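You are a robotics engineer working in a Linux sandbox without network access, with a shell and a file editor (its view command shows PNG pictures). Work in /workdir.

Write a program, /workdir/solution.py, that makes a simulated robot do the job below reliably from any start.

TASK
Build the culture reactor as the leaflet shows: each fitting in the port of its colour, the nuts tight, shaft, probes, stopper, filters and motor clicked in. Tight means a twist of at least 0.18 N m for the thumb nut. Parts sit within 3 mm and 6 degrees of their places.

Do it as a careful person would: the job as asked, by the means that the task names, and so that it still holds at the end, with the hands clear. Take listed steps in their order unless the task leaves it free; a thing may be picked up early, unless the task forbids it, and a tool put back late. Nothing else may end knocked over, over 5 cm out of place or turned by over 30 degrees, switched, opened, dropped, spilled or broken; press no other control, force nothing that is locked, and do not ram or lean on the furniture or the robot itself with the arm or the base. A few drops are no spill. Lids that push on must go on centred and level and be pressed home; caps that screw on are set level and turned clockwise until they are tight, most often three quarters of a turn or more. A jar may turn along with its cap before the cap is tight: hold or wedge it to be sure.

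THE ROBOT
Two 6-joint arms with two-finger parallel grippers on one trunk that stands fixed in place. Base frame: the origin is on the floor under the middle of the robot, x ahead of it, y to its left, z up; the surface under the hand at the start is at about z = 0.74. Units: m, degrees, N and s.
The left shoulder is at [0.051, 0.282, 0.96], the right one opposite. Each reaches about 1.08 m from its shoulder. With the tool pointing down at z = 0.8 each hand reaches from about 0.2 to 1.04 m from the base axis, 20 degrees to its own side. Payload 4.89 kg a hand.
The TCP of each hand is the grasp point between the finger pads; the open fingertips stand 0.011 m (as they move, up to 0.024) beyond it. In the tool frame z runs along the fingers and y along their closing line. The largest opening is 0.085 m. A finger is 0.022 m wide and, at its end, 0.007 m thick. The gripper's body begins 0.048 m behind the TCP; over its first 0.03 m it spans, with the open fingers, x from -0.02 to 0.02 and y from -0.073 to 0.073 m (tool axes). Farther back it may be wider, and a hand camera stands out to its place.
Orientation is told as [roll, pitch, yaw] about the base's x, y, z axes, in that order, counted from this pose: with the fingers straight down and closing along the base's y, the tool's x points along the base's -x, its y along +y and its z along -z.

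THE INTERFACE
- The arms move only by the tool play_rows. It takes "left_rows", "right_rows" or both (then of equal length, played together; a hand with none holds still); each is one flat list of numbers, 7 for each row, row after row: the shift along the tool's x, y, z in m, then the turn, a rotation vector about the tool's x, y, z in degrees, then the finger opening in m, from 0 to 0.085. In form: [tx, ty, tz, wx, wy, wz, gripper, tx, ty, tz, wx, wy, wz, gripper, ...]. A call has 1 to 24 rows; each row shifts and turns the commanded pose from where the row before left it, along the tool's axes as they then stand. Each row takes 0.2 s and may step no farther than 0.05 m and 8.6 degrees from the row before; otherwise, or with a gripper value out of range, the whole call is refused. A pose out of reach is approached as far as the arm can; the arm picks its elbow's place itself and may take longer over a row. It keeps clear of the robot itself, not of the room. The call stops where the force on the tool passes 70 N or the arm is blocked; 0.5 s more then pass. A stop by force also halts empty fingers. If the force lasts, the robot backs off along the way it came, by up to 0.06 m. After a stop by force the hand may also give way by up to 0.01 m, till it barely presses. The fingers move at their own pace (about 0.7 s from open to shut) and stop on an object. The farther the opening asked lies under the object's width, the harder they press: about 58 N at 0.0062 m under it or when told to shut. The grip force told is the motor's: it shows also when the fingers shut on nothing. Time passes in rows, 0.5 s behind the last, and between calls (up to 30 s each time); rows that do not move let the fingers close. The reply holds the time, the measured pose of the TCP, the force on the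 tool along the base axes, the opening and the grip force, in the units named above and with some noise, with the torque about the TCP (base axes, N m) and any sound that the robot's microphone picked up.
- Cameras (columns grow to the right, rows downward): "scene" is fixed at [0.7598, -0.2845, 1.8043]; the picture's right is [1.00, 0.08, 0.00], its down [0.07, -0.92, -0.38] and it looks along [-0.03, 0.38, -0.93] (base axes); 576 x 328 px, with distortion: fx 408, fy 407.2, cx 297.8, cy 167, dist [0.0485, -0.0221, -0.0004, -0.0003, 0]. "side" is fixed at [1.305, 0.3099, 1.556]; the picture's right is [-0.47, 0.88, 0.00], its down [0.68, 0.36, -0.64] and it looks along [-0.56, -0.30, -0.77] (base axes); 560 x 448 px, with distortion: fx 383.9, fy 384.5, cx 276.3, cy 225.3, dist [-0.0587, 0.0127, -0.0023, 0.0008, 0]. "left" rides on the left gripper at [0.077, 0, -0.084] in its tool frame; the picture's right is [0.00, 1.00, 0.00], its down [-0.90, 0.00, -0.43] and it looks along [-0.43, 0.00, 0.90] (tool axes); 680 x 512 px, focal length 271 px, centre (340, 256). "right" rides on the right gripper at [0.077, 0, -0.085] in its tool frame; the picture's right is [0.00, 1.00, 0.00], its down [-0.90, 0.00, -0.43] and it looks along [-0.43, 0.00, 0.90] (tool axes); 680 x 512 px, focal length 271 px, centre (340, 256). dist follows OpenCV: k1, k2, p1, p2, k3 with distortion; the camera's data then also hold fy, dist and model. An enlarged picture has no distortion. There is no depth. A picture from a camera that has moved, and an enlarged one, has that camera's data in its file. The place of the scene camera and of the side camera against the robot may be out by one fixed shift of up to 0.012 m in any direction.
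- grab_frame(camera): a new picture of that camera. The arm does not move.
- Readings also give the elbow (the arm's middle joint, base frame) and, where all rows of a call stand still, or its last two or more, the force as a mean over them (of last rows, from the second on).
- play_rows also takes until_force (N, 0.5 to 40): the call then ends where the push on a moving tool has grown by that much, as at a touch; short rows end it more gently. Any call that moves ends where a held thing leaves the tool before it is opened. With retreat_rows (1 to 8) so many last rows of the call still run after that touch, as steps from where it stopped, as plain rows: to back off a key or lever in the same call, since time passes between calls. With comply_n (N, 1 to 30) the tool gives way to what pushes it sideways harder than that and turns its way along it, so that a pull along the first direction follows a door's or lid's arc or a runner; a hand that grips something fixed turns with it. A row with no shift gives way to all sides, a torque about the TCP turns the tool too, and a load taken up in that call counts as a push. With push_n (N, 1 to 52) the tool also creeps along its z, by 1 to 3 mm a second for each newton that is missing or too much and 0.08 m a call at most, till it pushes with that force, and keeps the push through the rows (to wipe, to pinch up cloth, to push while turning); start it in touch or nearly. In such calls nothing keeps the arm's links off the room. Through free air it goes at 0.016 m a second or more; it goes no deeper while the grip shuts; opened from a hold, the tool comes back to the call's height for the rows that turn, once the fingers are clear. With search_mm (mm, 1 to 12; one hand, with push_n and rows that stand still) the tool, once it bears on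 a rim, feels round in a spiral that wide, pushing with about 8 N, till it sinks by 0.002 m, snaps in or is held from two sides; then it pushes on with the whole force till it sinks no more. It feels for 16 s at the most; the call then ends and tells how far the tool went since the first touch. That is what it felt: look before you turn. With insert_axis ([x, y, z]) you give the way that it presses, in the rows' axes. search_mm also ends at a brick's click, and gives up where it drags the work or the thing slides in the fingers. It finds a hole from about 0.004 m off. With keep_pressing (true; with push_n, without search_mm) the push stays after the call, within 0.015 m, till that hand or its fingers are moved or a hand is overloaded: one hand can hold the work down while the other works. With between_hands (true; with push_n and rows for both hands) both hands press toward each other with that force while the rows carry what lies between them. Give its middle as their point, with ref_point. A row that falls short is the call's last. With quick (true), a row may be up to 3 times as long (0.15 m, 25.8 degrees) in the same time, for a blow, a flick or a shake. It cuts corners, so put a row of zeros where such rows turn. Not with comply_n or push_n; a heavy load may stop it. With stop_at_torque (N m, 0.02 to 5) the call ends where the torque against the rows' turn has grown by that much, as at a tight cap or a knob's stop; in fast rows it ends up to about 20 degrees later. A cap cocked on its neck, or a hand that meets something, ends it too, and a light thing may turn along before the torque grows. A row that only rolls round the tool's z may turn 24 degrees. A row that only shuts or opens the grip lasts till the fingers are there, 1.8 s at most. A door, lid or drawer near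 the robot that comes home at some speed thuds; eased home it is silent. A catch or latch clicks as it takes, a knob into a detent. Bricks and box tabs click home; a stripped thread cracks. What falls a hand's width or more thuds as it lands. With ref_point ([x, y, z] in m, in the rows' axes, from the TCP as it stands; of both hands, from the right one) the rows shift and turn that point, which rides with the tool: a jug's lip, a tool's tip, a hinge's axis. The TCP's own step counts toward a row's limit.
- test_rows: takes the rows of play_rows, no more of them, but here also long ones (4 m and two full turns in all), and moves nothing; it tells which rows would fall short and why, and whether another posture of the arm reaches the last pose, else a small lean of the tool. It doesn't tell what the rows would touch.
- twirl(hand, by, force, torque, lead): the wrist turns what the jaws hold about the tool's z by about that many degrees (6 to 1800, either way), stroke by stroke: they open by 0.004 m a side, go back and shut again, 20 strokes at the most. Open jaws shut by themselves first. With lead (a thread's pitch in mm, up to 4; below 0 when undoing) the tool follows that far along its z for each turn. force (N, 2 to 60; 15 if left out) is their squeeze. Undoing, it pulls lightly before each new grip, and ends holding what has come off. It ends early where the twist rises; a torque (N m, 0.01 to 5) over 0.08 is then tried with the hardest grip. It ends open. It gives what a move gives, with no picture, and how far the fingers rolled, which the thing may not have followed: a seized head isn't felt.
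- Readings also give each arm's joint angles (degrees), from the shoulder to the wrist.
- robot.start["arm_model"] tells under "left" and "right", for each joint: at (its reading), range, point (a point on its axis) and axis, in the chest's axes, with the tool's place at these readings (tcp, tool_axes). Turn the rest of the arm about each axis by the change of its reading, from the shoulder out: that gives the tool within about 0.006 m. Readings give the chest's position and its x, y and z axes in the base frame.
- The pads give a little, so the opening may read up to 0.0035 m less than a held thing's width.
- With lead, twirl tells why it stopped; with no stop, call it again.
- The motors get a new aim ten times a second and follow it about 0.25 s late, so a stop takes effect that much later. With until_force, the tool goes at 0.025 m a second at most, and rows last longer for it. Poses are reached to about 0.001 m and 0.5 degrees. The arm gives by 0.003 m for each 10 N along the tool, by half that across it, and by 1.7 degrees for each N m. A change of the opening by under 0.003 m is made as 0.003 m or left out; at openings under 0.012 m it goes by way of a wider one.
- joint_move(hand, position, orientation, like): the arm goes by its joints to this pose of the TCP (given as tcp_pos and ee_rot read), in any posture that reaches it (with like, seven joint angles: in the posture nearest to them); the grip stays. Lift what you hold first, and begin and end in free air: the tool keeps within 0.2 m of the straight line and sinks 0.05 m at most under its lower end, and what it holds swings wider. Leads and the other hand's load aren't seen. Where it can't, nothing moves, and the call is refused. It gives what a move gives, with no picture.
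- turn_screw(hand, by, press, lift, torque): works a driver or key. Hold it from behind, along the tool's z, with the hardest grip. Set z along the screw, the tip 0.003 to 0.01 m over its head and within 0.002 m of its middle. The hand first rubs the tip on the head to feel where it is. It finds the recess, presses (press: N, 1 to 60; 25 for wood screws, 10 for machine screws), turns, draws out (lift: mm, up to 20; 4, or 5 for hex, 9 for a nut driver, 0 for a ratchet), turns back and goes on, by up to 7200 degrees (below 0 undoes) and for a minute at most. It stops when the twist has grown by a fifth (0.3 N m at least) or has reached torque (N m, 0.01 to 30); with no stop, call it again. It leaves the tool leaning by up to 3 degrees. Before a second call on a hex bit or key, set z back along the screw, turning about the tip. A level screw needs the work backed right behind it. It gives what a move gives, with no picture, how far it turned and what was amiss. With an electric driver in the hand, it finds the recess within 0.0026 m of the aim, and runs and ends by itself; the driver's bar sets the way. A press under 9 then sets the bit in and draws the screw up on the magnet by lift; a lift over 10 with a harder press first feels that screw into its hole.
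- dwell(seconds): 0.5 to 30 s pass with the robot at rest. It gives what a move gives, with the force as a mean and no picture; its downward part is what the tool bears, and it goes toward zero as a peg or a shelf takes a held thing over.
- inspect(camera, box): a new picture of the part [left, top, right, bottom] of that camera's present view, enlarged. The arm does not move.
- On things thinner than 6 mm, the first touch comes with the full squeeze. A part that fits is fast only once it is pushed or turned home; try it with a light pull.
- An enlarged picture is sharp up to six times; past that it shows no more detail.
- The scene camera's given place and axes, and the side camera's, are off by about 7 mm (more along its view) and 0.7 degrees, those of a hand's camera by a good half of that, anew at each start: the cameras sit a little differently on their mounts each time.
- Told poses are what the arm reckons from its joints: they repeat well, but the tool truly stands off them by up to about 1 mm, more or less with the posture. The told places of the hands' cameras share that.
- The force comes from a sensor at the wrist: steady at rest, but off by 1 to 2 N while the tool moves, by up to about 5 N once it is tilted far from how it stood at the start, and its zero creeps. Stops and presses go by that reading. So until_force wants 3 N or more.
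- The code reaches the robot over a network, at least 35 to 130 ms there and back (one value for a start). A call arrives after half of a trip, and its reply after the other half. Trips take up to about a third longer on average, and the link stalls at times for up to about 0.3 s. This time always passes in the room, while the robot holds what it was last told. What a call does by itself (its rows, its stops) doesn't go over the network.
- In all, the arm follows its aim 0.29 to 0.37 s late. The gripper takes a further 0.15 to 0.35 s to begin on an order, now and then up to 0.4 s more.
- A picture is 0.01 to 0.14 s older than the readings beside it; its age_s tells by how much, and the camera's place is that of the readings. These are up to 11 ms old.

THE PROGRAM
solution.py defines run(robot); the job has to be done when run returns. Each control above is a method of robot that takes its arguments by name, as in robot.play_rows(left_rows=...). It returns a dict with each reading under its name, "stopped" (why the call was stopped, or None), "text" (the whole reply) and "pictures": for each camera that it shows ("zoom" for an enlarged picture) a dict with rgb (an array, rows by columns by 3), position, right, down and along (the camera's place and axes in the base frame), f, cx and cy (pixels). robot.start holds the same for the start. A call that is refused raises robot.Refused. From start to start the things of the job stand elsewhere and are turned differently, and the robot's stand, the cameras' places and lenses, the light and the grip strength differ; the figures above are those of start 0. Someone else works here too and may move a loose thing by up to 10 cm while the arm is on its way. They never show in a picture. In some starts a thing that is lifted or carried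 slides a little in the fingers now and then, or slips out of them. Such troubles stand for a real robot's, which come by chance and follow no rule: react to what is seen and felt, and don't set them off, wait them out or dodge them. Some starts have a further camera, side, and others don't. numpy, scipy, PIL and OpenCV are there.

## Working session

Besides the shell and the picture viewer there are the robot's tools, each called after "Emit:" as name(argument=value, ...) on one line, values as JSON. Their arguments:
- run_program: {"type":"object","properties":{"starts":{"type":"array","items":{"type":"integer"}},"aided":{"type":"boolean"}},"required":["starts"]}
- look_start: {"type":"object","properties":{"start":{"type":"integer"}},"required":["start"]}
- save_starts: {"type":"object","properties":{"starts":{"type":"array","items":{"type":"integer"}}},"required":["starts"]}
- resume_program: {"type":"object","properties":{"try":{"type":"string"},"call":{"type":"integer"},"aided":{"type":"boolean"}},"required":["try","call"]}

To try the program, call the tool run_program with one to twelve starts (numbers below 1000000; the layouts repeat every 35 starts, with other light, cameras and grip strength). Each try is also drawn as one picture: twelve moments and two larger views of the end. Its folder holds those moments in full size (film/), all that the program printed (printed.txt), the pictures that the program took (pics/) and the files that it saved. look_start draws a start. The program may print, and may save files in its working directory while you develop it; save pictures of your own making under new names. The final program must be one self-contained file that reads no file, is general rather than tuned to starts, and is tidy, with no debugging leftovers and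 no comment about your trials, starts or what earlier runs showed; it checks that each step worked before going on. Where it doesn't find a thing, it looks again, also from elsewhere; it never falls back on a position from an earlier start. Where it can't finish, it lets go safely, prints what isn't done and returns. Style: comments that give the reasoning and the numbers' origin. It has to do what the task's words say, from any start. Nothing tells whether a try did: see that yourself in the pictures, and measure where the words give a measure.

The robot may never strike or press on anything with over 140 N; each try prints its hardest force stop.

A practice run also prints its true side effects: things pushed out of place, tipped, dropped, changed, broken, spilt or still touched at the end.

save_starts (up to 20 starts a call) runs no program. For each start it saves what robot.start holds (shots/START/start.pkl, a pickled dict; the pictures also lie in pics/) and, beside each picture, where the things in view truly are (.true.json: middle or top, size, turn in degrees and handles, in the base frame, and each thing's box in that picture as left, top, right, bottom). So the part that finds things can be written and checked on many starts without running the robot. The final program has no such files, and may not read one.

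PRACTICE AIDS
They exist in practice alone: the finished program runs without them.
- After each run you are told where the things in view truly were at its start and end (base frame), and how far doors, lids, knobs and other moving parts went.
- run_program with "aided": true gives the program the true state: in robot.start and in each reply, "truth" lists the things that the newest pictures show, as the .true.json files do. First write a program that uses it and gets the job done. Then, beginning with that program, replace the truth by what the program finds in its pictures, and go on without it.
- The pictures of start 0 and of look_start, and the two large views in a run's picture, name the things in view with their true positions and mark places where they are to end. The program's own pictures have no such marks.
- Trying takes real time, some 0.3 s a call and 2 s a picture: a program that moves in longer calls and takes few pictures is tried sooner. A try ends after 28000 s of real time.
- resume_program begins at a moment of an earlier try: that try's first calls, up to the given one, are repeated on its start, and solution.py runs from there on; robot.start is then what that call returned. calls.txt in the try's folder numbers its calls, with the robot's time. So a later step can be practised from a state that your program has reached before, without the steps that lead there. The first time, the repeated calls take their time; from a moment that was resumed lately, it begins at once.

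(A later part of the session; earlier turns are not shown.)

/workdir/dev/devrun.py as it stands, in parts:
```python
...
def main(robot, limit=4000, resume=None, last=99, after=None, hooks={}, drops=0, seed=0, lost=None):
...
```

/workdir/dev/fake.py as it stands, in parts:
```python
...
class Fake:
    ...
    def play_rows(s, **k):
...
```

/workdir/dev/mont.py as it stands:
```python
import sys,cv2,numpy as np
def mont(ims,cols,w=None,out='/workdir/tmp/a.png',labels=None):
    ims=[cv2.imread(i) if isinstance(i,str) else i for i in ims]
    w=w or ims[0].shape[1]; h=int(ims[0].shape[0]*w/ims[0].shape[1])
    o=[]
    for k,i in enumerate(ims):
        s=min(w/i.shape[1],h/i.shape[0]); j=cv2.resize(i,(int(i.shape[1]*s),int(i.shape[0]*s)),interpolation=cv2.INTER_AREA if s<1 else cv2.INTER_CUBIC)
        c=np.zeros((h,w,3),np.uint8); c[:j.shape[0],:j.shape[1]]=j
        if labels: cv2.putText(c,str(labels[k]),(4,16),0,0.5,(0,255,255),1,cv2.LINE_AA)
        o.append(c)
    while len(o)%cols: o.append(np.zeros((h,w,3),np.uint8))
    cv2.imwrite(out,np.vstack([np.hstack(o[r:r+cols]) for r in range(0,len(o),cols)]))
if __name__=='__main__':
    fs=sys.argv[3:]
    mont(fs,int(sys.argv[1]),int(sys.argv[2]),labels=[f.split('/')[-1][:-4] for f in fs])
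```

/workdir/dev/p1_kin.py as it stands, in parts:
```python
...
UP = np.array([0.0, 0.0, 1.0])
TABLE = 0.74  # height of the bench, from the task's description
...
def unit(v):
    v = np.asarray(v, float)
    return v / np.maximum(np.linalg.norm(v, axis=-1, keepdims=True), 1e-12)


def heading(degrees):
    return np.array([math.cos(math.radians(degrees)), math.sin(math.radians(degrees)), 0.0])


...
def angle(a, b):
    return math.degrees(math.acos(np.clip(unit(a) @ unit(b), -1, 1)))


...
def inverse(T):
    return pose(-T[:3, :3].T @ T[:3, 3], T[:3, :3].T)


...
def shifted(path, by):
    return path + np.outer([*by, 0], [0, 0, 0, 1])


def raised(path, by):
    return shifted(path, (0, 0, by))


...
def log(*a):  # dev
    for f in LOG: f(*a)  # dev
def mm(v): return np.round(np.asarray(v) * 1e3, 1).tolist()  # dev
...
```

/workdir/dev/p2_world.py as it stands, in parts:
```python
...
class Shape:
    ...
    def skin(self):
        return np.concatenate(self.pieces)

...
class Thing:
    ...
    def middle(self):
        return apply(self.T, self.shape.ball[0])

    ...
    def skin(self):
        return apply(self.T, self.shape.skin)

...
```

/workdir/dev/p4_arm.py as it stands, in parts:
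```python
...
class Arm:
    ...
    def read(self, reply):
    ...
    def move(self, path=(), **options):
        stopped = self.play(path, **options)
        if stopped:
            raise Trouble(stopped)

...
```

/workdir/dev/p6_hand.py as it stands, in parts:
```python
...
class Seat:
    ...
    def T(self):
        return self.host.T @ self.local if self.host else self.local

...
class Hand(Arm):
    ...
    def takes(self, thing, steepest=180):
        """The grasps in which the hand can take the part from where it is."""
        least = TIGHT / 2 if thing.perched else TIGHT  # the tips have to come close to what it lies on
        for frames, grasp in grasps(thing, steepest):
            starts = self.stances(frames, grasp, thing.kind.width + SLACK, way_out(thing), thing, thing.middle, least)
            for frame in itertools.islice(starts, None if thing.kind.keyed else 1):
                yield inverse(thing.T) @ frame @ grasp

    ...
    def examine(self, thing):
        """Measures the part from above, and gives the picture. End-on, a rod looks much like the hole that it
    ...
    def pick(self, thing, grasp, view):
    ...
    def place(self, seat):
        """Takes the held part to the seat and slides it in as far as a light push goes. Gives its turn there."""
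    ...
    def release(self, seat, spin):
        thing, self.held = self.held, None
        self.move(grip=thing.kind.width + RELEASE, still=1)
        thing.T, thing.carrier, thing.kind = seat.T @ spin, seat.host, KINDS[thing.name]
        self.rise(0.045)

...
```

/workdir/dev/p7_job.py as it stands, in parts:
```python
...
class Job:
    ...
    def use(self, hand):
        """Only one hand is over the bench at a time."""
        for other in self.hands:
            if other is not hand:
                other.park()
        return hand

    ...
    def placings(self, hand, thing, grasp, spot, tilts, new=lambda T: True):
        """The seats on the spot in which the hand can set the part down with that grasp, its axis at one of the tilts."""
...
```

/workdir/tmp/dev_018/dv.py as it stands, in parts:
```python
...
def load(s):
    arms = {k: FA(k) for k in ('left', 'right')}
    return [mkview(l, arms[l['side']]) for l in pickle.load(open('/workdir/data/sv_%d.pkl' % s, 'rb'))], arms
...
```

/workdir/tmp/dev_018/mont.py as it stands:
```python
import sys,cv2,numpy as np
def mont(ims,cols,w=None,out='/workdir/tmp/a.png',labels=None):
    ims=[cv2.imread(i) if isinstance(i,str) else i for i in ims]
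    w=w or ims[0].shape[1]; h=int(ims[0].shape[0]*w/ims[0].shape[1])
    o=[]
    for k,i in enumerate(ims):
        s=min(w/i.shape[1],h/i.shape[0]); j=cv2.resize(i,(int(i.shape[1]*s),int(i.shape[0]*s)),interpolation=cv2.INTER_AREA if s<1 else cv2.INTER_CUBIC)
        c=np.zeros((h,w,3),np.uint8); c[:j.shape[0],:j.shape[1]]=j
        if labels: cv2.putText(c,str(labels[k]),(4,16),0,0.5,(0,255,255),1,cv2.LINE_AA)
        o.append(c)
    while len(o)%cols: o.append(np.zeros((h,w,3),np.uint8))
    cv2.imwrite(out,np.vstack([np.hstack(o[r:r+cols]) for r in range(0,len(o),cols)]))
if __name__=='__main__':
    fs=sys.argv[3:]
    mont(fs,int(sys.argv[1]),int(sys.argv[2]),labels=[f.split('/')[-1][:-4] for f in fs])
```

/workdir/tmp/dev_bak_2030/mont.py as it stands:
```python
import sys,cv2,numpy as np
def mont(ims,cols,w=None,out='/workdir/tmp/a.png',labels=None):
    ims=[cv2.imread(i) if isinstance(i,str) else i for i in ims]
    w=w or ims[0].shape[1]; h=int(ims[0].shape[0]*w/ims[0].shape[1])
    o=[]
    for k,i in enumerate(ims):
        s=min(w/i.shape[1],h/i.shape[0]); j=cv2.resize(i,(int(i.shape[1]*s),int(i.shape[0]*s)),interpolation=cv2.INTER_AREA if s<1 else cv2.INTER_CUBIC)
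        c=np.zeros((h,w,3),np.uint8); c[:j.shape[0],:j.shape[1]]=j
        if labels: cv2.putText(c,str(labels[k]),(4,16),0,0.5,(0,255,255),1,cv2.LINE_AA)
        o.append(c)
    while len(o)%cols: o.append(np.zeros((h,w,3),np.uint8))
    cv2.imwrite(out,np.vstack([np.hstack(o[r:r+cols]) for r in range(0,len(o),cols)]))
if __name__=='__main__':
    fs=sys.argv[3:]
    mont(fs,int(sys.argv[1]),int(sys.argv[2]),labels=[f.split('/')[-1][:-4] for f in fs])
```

```bash
grep -E "DROP|FOUND|heard|Error|text|TROUBLE" /workdir/log/037_start111/log.txt | cut -c1-500
```

```text
774/1346s DROP 0_90_20_40 [365.8, -11.2, 779.6] call 1344.50-1346.40 [521.0, 853.6, -0.0] None
775/1346s ['stopped', 'text', 'taken', 'pictures'] ['position', 'right', 'down', 'along', 'f', 'cx', 'cy', 'fy', 'dist', 'model', 'age_s', 'rgb'] taken
777/1346s ['stopped', 'text', 'taken', 'pictures'] ['position', 'right', 'down', 'along', 'f', 'cx', 'cy', 'fy', 'dist', 'model', 'age_s', 'rgb'] taken
874/1452s FOUND 0_90_20_40 [378.5, -21.1, 759.1] 89.99999999999999 False
887/1473s DROP 1_45_20_0 [377.6, -21.4, 803.2] call 1471.20-1472.70 [511.1, 859.5, -0.0] None
888/1473s ['stopped', 'text', 'taken', 'pictures'] ['position', 'right', 'down', 'along', 'f', 'cx', 'cy', 'fy', 'dist', 'model', 'age_s', 'rgb'] taken
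890/1473s ['stopped', 'text', 'taken', 'pictures'] ['position', 'right', 'down', 'along', 'f', 'cx', 'cy', 'fy', 'dist', 'model', 'age_s', 'rgb'] taken
975/1563s FOUND 1_45_20_0 [356.2, -51.6, 759.1] 89.99999999999999 False
1026/1670s DROP 2_0_20_125 [359.8, -79.6, 801.7] call 1668.60-1669.90 [976.5, 215.7, -0.0] None
1027/1670s ['stopped', 'text', 'taken', 'pictures'] ['position', 'right', 'down', 'along', 'f', 'cx', 'cy', 'fy', 'dist', 'model', 'age_s', 'rgb'] taken
1029/1670s ['stopped', 'text', 'taken', 'pictures'] ['position', 'right', 'down', 'along', 'f', 'cx', 'cy', 'fy', 'dist', 'model', 'age_s', 'rgb'] taken
1128/1775s FOUND 2_0_20_125 [457.0, -28.8, 759.1] 89.99999999999999 False
1141/1799s DROP 3_90_20_125 [456.9, -28.8, 778.7] call 1797.50-1799.40 [187.8, 982.2, -0.0] None
1142/1799s ['stopped', 'text', 'taken', 'pictures'] ['position', 'right', 'down', 'along', 'f', 'cx', 'cy', 'fy', 'dist', 'model', 'age_s', 'rgb'] taken
1144/1799s ['stopped', 'text', 'taken', 'pictures'] ['position', 'right', 'down', 'along', 'f', 'cx', 'cy', 'fy', 'dist', 'model', 'age_s', 'rgb'] taken
1184/1812s      heard: thud
1347/2076s FOUND 3_90_20_125 [457.2, -28.8, 781.5] 0.0 True
```

```bash
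cd /workdir/dev; sed -n '1141,1186p' ../runs/037_start111/calls.txt | awk '{printf "%s ", $2}'; echo; cat > t48.py <<'EOF'
from dv import *
import glob
def ground(p,uv,z):
    K=np.array([[p['f'],0,p['cx']],[0,p.get('fy',p['f']),p['cy']],[0,0,1]])
    n=cv2.undistortPoints(np.array([[uv]],float),K,np.array(p.get('dist',[0]*5),float))[0,0]
    ray=n[0]*np.array(p['right'])+n[1]*np.array(p['down'])+np.array(p['along']); o=np.array(p['position'])
    return o+ray*(z-o[2])/ray[2]
for f in sorted(glob.glob('/workdir/log/%s/film_*'%sys.argv[1])):
    F=[p for t,p in pickle.load(open(f,'rb')) if 'dist' in p and p['rgb'].shape[0]<400]
    bg=np.median([p['rgb'] for p in F],0).astype(np.float32); out=[]
    for p in F:
        d=cv2.GaussianBlur(np.abs(p['rgb']-bg).sum(2),(0,0),3); v,u=np.unravel_index(d.argmax(),d.shape)
        out.append('%s:%.0f'%(np.round(ground(p,(u,v),.76)[:2]*1e3).astype(int),d.max()))
    print(f[-18:],*out)
    cv2.imwrite('/workdir/tmp/f%s.png'%f.split('film_')[1][0],np.vstack([np.hstack([F[k]['rgb'][...,::-1] for k in ks]) for ks in [(0,6,12)]]))
EOF
./py t48.py 037_start111; ./py -c "
import cv2,numpy as np
cv2.imwrite('/workdir/tmp/a.png',np.vstack([cv2.imread('/workdir/tmp/f%d.png'%k) for k in range(4)]))"
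```

```text
1799.4 1799.6 1799.7 1799.8 1799.9 1800.1 1800.2 1800.3 1800.4 1800.6 1800.8 1800.9 1801.0 1801.2 1801.3 1801.5 1801.6 1801.7 1801.8 1802.0 1802.2 1802.3 1802.4 1802.6 1802.7 1803.1 1803.2 1803.5 1803.7 1804.0 1804.3 1804.6 1805.0 1805.3 1805.6 1806.0 1806.3 1806.6 1806.9 1807.2 1807.6 1807.9 1808.2 1812.0 1817.3 1820.8 
ilm_0_90_20_40.pkl [240  50]:8 [243  51]:7 [-103  -12]:6 [289  49]:7 [292  56]:7 [289  49]:7 [292  56]:7 [289  49]:7 [243  51]:7 [289  49]:8 [243  51]:7 [289  49]:7 [289  49]:7 [289  49]:7 [289  49]:8 [220 -81]:5 [ 48 -80]:5 [292  49]:7 [243  51]:8 [213 -78]:5 [289  49]:7 [950 -81]:5 [292  56]:7 [275 288]:5 [289  49]:7 [220 -78]:5 [ 129 -145]:5 [289  49]:7
film_1_45_20_0.pkl [323 -21]:21 [323 -25]:10 [889 594]:5 [-48 372]:6 [-158  125]:5 [346 -26]:10 [350 -26]:9 [-45 372]:6 [-11 251]:5 [350 -26]:9 [-11 251]:5 [-45 372]:6 [1791  -83]:5 [346 -26]:10 [346 -26]:10 [350 -26]:9 [-45 372]:7 [452 549]:6 [-45 372]:6 [346 -26]:9 [350 -26]:9 [350 -26]:9 [893 548]:5 [ 410 -304]:5 [923 553]:5 [-45 372]:6 [346 -26]:10 [346 -26]:9
ilm_2_0_20_125.pkl [430 -17]:177 [ 385 -195]:15 [ 384 -172]:8 [ 229 -507]:8 [ 225 -508]:8 [ 229 -503]:8 [1710  181]:5 [  92 -346]:6 [ 161 -379]:5 [-203 -444]:5 [ 229 -507]:7 [-212 -559]:5 [103 510]:5 [ -19 -635]:5 [-192 -302]:5 [ 119 -379]:6 [838 462]:5 [ 351 -603]:5 [1146 -522]:5 [417 545]:5 [  8 499]:6 [586 563]:5 [1583  584]:5 [ 900 -243]:5 [1372  639]:5 [ 119 -383]:5 [ 119 -379]:5 [293 422]:5
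lm_3_90_20_125.pkl [433  64]:27 [433  64]:24 [433  64]:20 [433  64]:17 [434  60]:14 [437  60]:14 [437  60]:12 [433  64]:11 [437  60]:10 [437  60]:10 [437  60]:8 [437  60]:7 [ 475 -111]:6 [1776  -35]:5 [ 472 -477]:6 [506 -53]:6 [506 -53]:6 [433  64]:8 [433  64]:8 [433  64]:11 [433  64]:11 [433  64]:13 [433  64]:13 [433  64]:15 [433  64]:16 [433  64]:17 [433  64]:18 [433  64]:19
```

View /workdir/tmp/a.png

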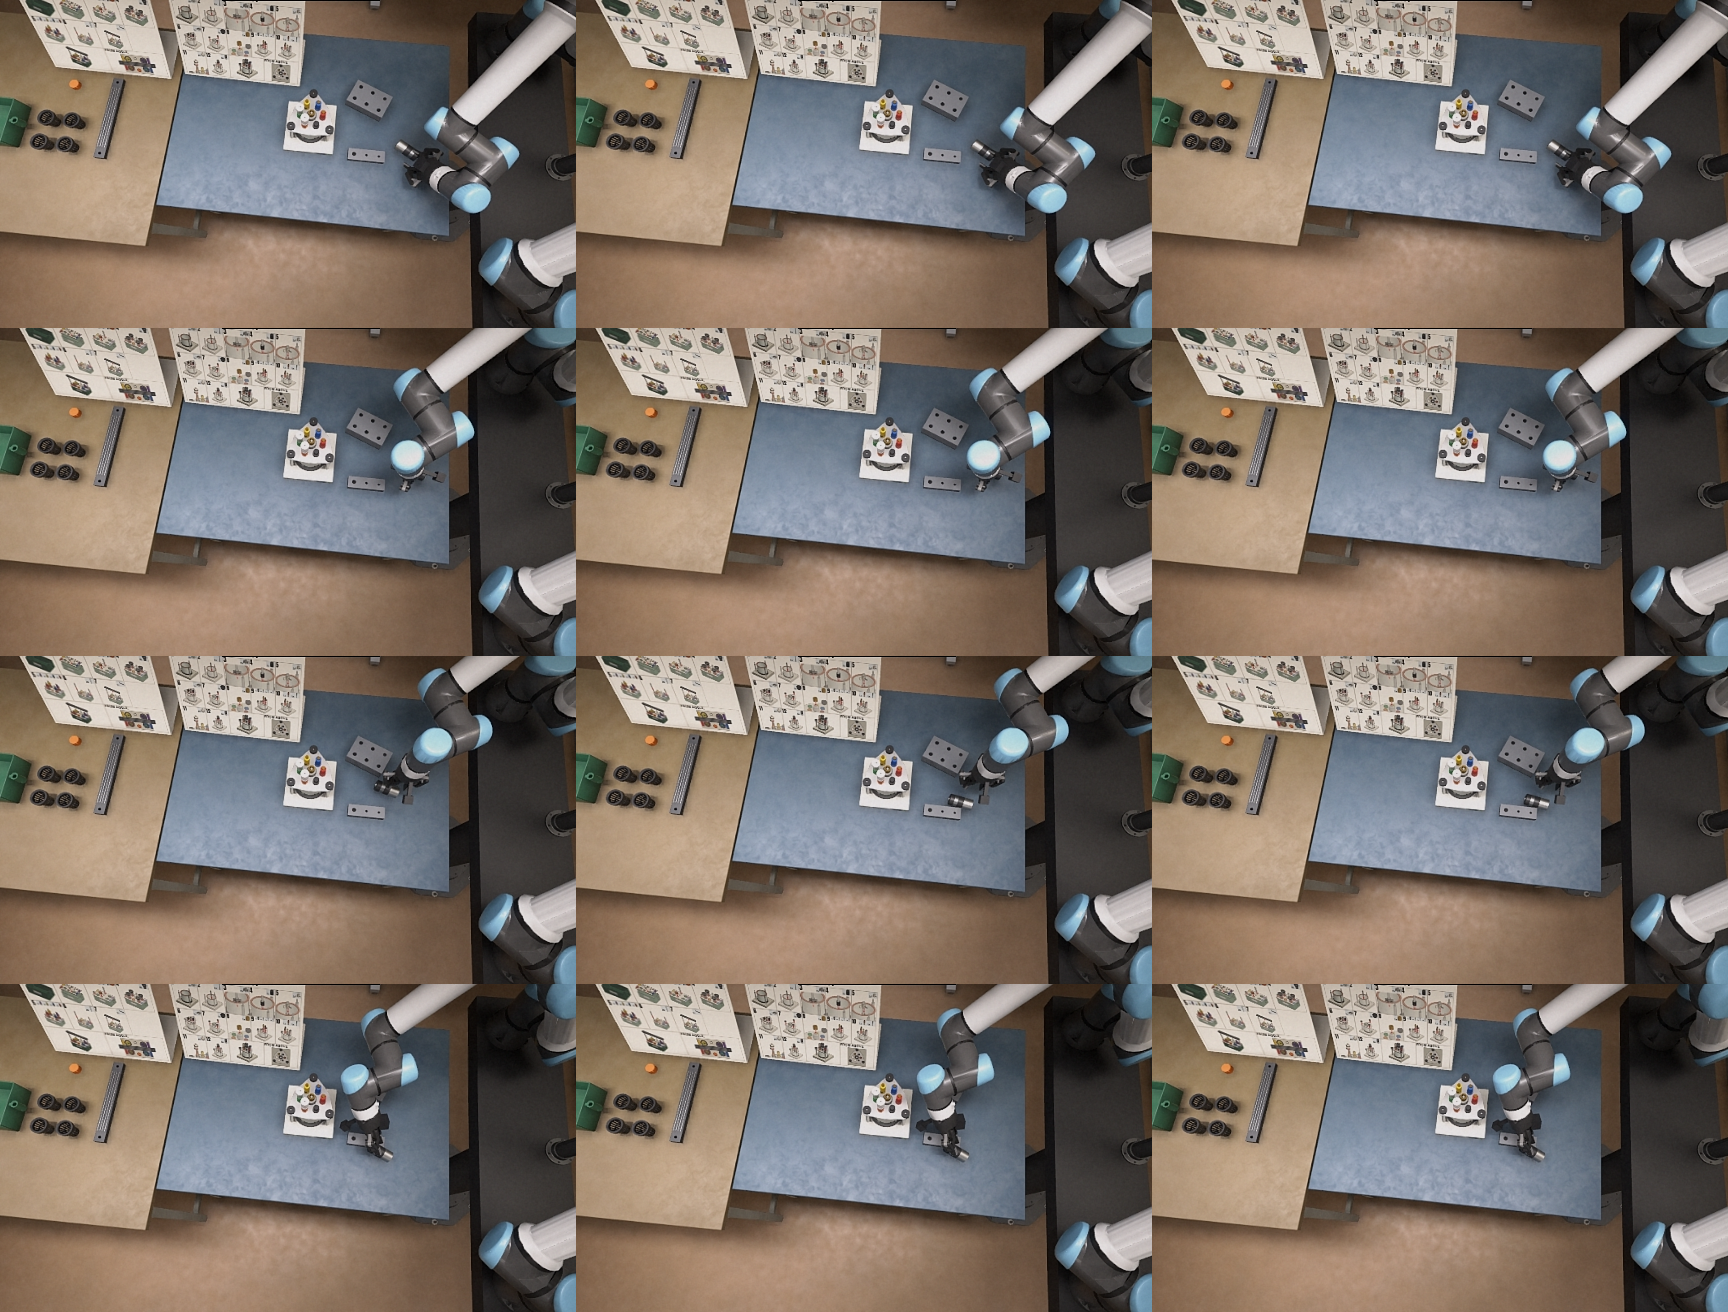

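```bash
cd /workdir; sed -n '/^1141/,/^1186/p' log/037_start111/log.txt | cut -c1-160 | head; ls runs/037_start111/film
```

```text
1141/1799s DROP 3_90_20_125 [456.9, -28.8, 778.7] call 1797.50-1799.40 [187.8, 982.2, -0.0] None
1142/1799s ['stopped', 'text', 'taken', 'pictures'] ['position', 'right', 'down', 'along', 'f', 'cx', 'cy', 'fy', 'dist', 'model', 'age_s', 'rgb'] taken
1144/1799s ['stopped', 'text', 'taken', 'pictures'] ['position', 'right', 'down', 'along', 'f', 'cx', 'cy', 'fy', 'dist', 'model', 'age_s', 'rgb'] taken
1184/1812s      heard: thud
1213/1857s   check base 0.62 1333.3
1213/1857s   check rack 0.75 552.7
1213/1857s   check holder 0.56 306.0
1226/1882s survey [('rack', [519.1, -190.0]), ('base', [715.1, -70.0]), ('leafl', [977.7, -326.1]), ('holde', [514.4, 9.9]), ('head ', [713.9, -84.2])] LOST ['m
1226/1882s clutter []
1267/1942s   check base 0.65 1137.7
00_1325s.png
01_1473s.png
02_1670s.png
03_1674s.png
04_1677s.png
05_1800s.png
06_1802s.png
07_1804s.png
08_1805s.png
09_1806s.png
10_1808s.png
11_2076s.png
```

```bash
cd /workdir/dev; cat > exp1.py <<'EOF'
"""dev only: how does a dropped motor roll?"""
from p7_job import *
import p1_kin, pickle, os, time
def film(R, name, side):
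    frames = []
    for k in range(14):
        r = R.grab_frame(camera='scene'); p = r['pictures']['scene']; frames.append((r['taken'], p))
        time.sleep(.1 if k < 6 else .4)
    p1_kin.log('taken', r['taken'])
    pickle.dump(frames, open('/workdir/log/%s/film_%s.pkl' % (os.path.basename(os.getcwd()), name), 'wb'))
def drop(job, R, name, tilt, height, speed):
    h, m = job.builder, job.world.one('motor')
    v = job.use(h).examine(m); g = sorted(h.takes(m), key=lambda g: abs(angle(-g[:3, 2], UP) - 60))[0]; h.pick(m, g, v)
    spot = (.62, .2)
    if tilt == 0:
        seat = next(job.placings(h, m, inverse(h.hold), spot, [0])); h.release(seat, h.place(seat))
        v = h.examine(m); h.pick(m, next(h.takes(m)), v)
    else: h.go(shifted(h.aim, np.r_[spot - m.middle[:2], 0]))
    h.move([raised(h.aim, TABLE + height - m.skin[:, 2].min())], still=1)
    way = unit(np.cross(m.T[:3, 2], UP)) if tilt else heading(0)
    if way[0] < 0: way = -way
    d = h.aim[:3, :3].T @ way * speed * .2; h.held = None
    rows = [[*d, 0, 0, 0, 0]] * (1 if speed else 0) + [[*d, 0, 0, 0, .042]] * (4 if speed else 1)
    t0 = R.t; r = h.read(R.play_rows(**{h.side + '_rows': [float(x) for row in rows for x in row]})); h.aim = h.at; h.grip = .042
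    p1_kin.log('DROP', name, mm(m.middle), 'call %.2f-%.2f' % (t0, R.t), mm(way), r['stopped']); film(R, name, h.side)
    R.dwell(seconds=5)
def make(cases):
    def after(job, R):
        c = cases[int(os.path.basename(os.getcwd())[:3]) % len(cases)]
        drop(job, R, '%d_%d_%d' % (c[0], c[1] * 1e3, c[2] * 1e3), *c)
    return after
EOF
cat > /workdir/solution.py <<'EOF'
import sys; sys.path.insert(0,'/workdir/dev'); import devrun, exp1
def run(robot): devrun.main(robot, 600, resume='035_start111/18', last=17, after=exp1.make([(90,.045,.125),(0,.16,0),(0,.16,.1)]))
EOF
```

```text
(no output)
```

Emit:
resume_program(try="035_start111", call=762)

```text
start 111: the program ran to its end; ended at 1390 s after 48 calls; force stops 0; side effects: bio motor on the floor; picture: runs/038_start111/film.png
truly, at the start (base frame, m): reactor base middle [0.715, -0.07, 0.806], turned 180.0 degrees; steel impeller middle [0.601, 0.085, 0.75], turned -147.0 degrees; spacer sleeve middle [0.763, 0.075, 0.75], turned 84.0 degrees; plastic impeller middle [0.826, 0.194, 0.75], turned -52.0 degrees; drive coupling middle [0.65, 0.202, 0.749], turned -4.0 degrees; head plate middle [0.975, -0.029, 0.752], turned -86.0 degrees; air pipe middle [0.51, -0.212, 0.804], turned 157.0 degrees; vent condenser middle [0.571, -0.186, 0.787], turned 157.0 degrees; stirrer shaft middle [0.468, -0.194, 0.804], turned 157.0 degrees; thumb nut middle [0.845, 0.054, 0.749], turned 14.0 degrees; thumb nut middle [0.727, -0.215, 0.749], turned -106.0 degrees; thumb nut middle [0.707, 0.078, 0.749], turned 126.0 degrees; acidity probe middle [0.529, -0.168, 0.799], turned 157.0 degrees; oxygen probe middle [0.552, -0.23, 0.799], turned 157.0 degrees; temperature probe middle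 [0.487, -0.15, 0.794], turned 157.0 degrees; blanking stopper middle [0.389, -0.191, 0.749], turned 78.0 degrees
truly, at the end (base frame, m): reactor base middle [0.715, -0.07, 0.806], turned -180.0 degrees; steel impeller middle [0.714, -0.07, 0.795], turned -160.0 degrees; spacer sleeve middle [0.715, -0.07, 0.814], turned 83.0 degrees; drive coupling middle [0.715, -0.07, 0.883], turned -22.0 degrees; head plate middle [0.715, -0.084, 0.862], turned 180.0 degrees; air pipe middle [0.751, -0.07, 0.848], turned -160.0 degrees; vent condenser middle [0.733, -0.04, 0.866], turned -128.0 degrees; thumb nut middle [0.654, -0.028, 0.865], turned -33.0 degrees; thumb nut middle [0.715, -0.144, 0.865], turned -142.0 degrees; thumb nut middle [0.775, -0.027, 0.865], turned 79.0 degrees; acidity probe middle [0.679, -0.071, 0.848], turned 81.0 degrees; oxygen probe middle [0.697, -0.102, 0.848], turned -120.0 degrees; temperature probe middle [0.733, -0.102, 0.853], turned 132.0 degrees; blanking stopper middle [0.697, -0.039, 0.866], turned -165.0 degrees; air filter middle [0.733, -0.04, 0.915], turned -93.0 degrees; air filter middle [0.751, -0.07, 0.915], turned -124.0 degrees
```

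Emit:
resume_program(try="035_start111", call=762)

```text
start 111: the program ran to its end; ended at 1360 s after 28 calls; force stops 0; side effects: bio motor is still touched; picture: runs/039_start111/film.png
truly, at the start (base frame, m): reactor base middle [0.715, -0.07, 0.806], turned 180.0 degrees; steel impeller middle [0.601, 0.085, 0.75], turned -147.0 degrees; spacer sleeve middle [0.763, 0.075, 0.75], turned 84.0 degrees; plastic impeller middle [0.826, 0.194, 0.75], turned -52.0 degrees; drive coupling middle [0.65, 0.202, 0.749], turned -4.0 degrees; head plate middle [0.975, -0.029, 0.752], turned -86.0 degrees; air pipe middle [0.51, -0.212, 0.804], turned 157.0 degrees; vent condenser middle [0.571, -0.186, 0.787], turned 157.0 degrees; stirrer shaft middle [0.468, -0.194, 0.804], turned 157.0 degrees; thumb nut middle [0.845, 0.054, 0.749], turned 14.0 degrees; thumb nut middle [0.727, -0.215, 0.749], turned -106.0 degrees; thumb nut middle [0.707, 0.078, 0.749], turned 126.0 degrees; acidity probe middle [0.529, -0.168, 0.799], turned 157.0 degrees; oxygen probe middle [0.552, -0.23, 0.799], turned 157.0 degrees; temperature probe middle [0.487, -0.15, 0.794], turned 157.0 degrees; blanking stopper middle [0.389, -0.191, 0.749], turned 78.0 degrees
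truly, at the end (base frame, m): reactor base middle [0.715, -0.07, 0.806], turned -180.0 degrees; steel impeller middle [0.714, -0.07, 0.795], turned -160.0 degrees; spacer sleeve middle [0.715, -0.07, 0.814], turned 83.0 degrees; plastic impeller middle [0.716, -0.073, 0.834], turned -60.0 degrees; drive coupling middle [0.715, -0.07, 0.883], turned -22.0 degrees; head plate middle [0.715, -0.084, 0.862], turned 180.0 degrees; air pipe middle [0.751, -0.07, 0.848], turned -160.0 degrees; vent condenser middle [0.733, -0.04, 0.866], turned -128.0 degrees; thumb nut middle [0.654, -0.028, 0.865], turned -33.0 degrees; thumb nut middle [0.715, -0.144, 0.865], turned -142.0 degrees; thumb nut middle [0.775, -0.027, 0.865], turned 79.0 degrees; acidity probe middle [0.679, -0.071, 0.848], turned 81.0 degrees; oxygen probe middle [0.697, -0.102, 0.848], turned -120.0 degrees; temperature probe middle [0.733, -0.102, 0.853], turned 132.0 degrees; blanking stopper middle [0.697, -0.039, 0.866], turned -165.0 degrees; air filter middle [0.733, -0.04, 0.915], turned -93.0 degrees
```

Emit:
resume_program(try="035_start111", call=762)

```text
start 111: the program ran to its end; ended at 1392 s after 51 calls; force stops 0; side effects: bio motor on the floor; picture: runs/040_start111/film.png
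truly, at the start (base frame, m): reactor base middle [0.715, -0.07, 0.806], turned 180.0 degrees; steel impeller middle [0.601, 0.085, 0.75], turned -147.0 degrees; spacer sleeve middle [0.763, 0.075, 0.75], turned 84.0 degrees; plastic impeller middle [0.826, 0.194, 0.75], turned -52.0 degrees; drive coupling middle [0.65, 0.202, 0.749], turned -4.0 degrees; head plate middle [0.975, -0.029, 0.752], turned -86.0 degrees; air pipe middle [0.51, -0.212, 0.804], turned 157.0 degrees; vent condenser middle [0.571, -0.186, 0.787], turned 157.0 degrees; stirrer shaft middle [0.468, -0.194, 0.804], turned 157.0 degrees; thumb nut middle [0.845, 0.054, 0.749], turned 14.0 degrees; thumb nut middle [0.727, -0.215, 0.749], turned -106.0 degrees; thumb nut middle [0.707, 0.078, 0.749], turned 126.0 degrees; acidity probe middle [0.529, -0.168, 0.799], turned 157.0 degrees; oxygen probe middle [0.552, -0.23, 0.799], turned 157.0 degrees; temperature probe middle [0.487, -0.15, 0.794], turned 157.0 degrees; blanking stopper middle [0.389, -0.191, 0.749], turned 78.0 degrees
truly, at the end (base frame, m): reactor base middle [0.715, -0.07, 0.806], turned -180.0 degrees; steel impeller middle [0.714, -0.07, 0.795], turned -160.0 degrees; spacer sleeve middle [0.715, -0.07, 0.814], turned 83.0 degrees; drive coupling middle [0.715, -0.07, 0.883], turned -22.0 degrees; head plate middle [0.715, -0.084, 0.862], turned 180.0 degrees; air pipe middle [0.751, -0.07, 0.848], turned -160.0 degrees; vent condenser middle [0.733, -0.04, 0.866], turned -128.0 degrees; thumb nut middle [0.654, -0.028, 0.865], turned -33.0 degrees; thumb nut middle [0.715, -0.144, 0.865], turned -142.0 degrees; thumb nut middle [0.775, -0.027, 0.865], turned 79.0 degrees; acidity probe middle [0.679, -0.071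, 0.848], turned 81.0 degrees; oxygen probe middle [0.697, -0.102, 0.848], turned -120.0 degrees; temperature probe middle [0.733, -0.102, 0.853], turned 132.0 degrees; blanking stopper middle [0.697, -0.039, 0.866], turned -165.0 degrees; air filter middle [0.733, -0.04, 0.915], turned -93.0 degrees; air filter middle [0.751, -0.07, 0.915], turned -124.0 degrees
```

```bash
cd /workdir/dev; sed -i 's/for ks in \[(0,6,12)\]/for ks in [(0,5,13)]/; s/tmp\/f%s.png.%f.split(.film_.)\[1\]\[0\]/tmp\/f%s.png'"'"'%sys.argv[1][:3]/' t48.py; for t in 038 039 040; do grep -E "DROP|heard|Error|taken|TROUBLE" /workdir/log/${t}_start111/log.txt | cut -c1-200; ./py t48.py ${t}_start111; tail -16 ../runs/${t}_start111/calls.txt | awk '{printf "%s ", $2}'; echo; done; ./py -c "
import cv2,numpy as np
cv2.imwrite('/workdir/tmp/a.png',np.vstack([cv2.imread('/workdir/tmp/f0%d.png'%k) for k in (38,39,40)]))"
```

```text
795/1378s      heard: thud, thud, thud
795/1378s DROP 0_160_100 [620.3, 200.0, 941.4] call 1376.70-1378.40 [1000.0, 0.0, 0.0] None
809/1378s taken 
film_0_160_100.pkl [634 558]:154 [636 569]:61 [636 569]:48 [636 569]:60 [633 568]:10 [687 188]:11 [687 188]:11 [ 572 -165]:7 [703 186]:9 [687 188]:11 [ 572 -169]:6 [ 572 -169]:6 [ 572 -165]:6 [639 541]:8
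1378.4 1378.5 1378.8 1379.0 1379.2 1379.5 1379.8 1380.0 1380.5 1381.1 1381.6 1382.1 1382.7 1383.2 1383.7 1389.8 
775/1349s DROP 90_45_125 [620.4, 200.5, 803.8] call 1348.00-1349.00 [530.1, 847.9, -0.0] None
789/1349s taken 
film_90_45_125.pkl [   6 -231]:14 [623 285]:8 [478 102]:6 [478 102]:5 [475 105]:7 [478 102]:7 [475 105]:7 [1619 -250]:5 [ 105 -624]:5 [-108  486]:5 [1552  -98]:5 [-54  61]:5 [375 541]:5 [ 278 -609]:5
1349.0 1349.2 1349.4 1349.7 1349.9 1350.2 1350.4 1350.6 1351.2 1351.7 1352.2 1352.7 1353.2 1353.8 1354.3 1360.3 
798/1380s      heard: thud, thud, thud
798/1380s DROP 0_160_0 [617.9, 194.0, 942.3] call 1378.70-1380.40 [1000.0, 0.0, 0.0] None
812/1380s taken 
1/film_0_160_0.pkl [  0 336]:7 [576 176]:10 [  48 -553]:6 [  48 -553]:6 [431 547]:5 [1246 -510]:5 [-219 -654]:5 [1290 -462]:5 [606 163]:6 [606 163]:6 [603 163]:5 [603 163]:5 [603 159]:6 [-103  -12]:6
1380.4 1380.5 1380.8 1381.0 1381.2 1381.5 1381.7 1381.9 1382.5 1383.1 1383.6 1384.1 1384.7 1385.2 1385.7 1391.8 
```

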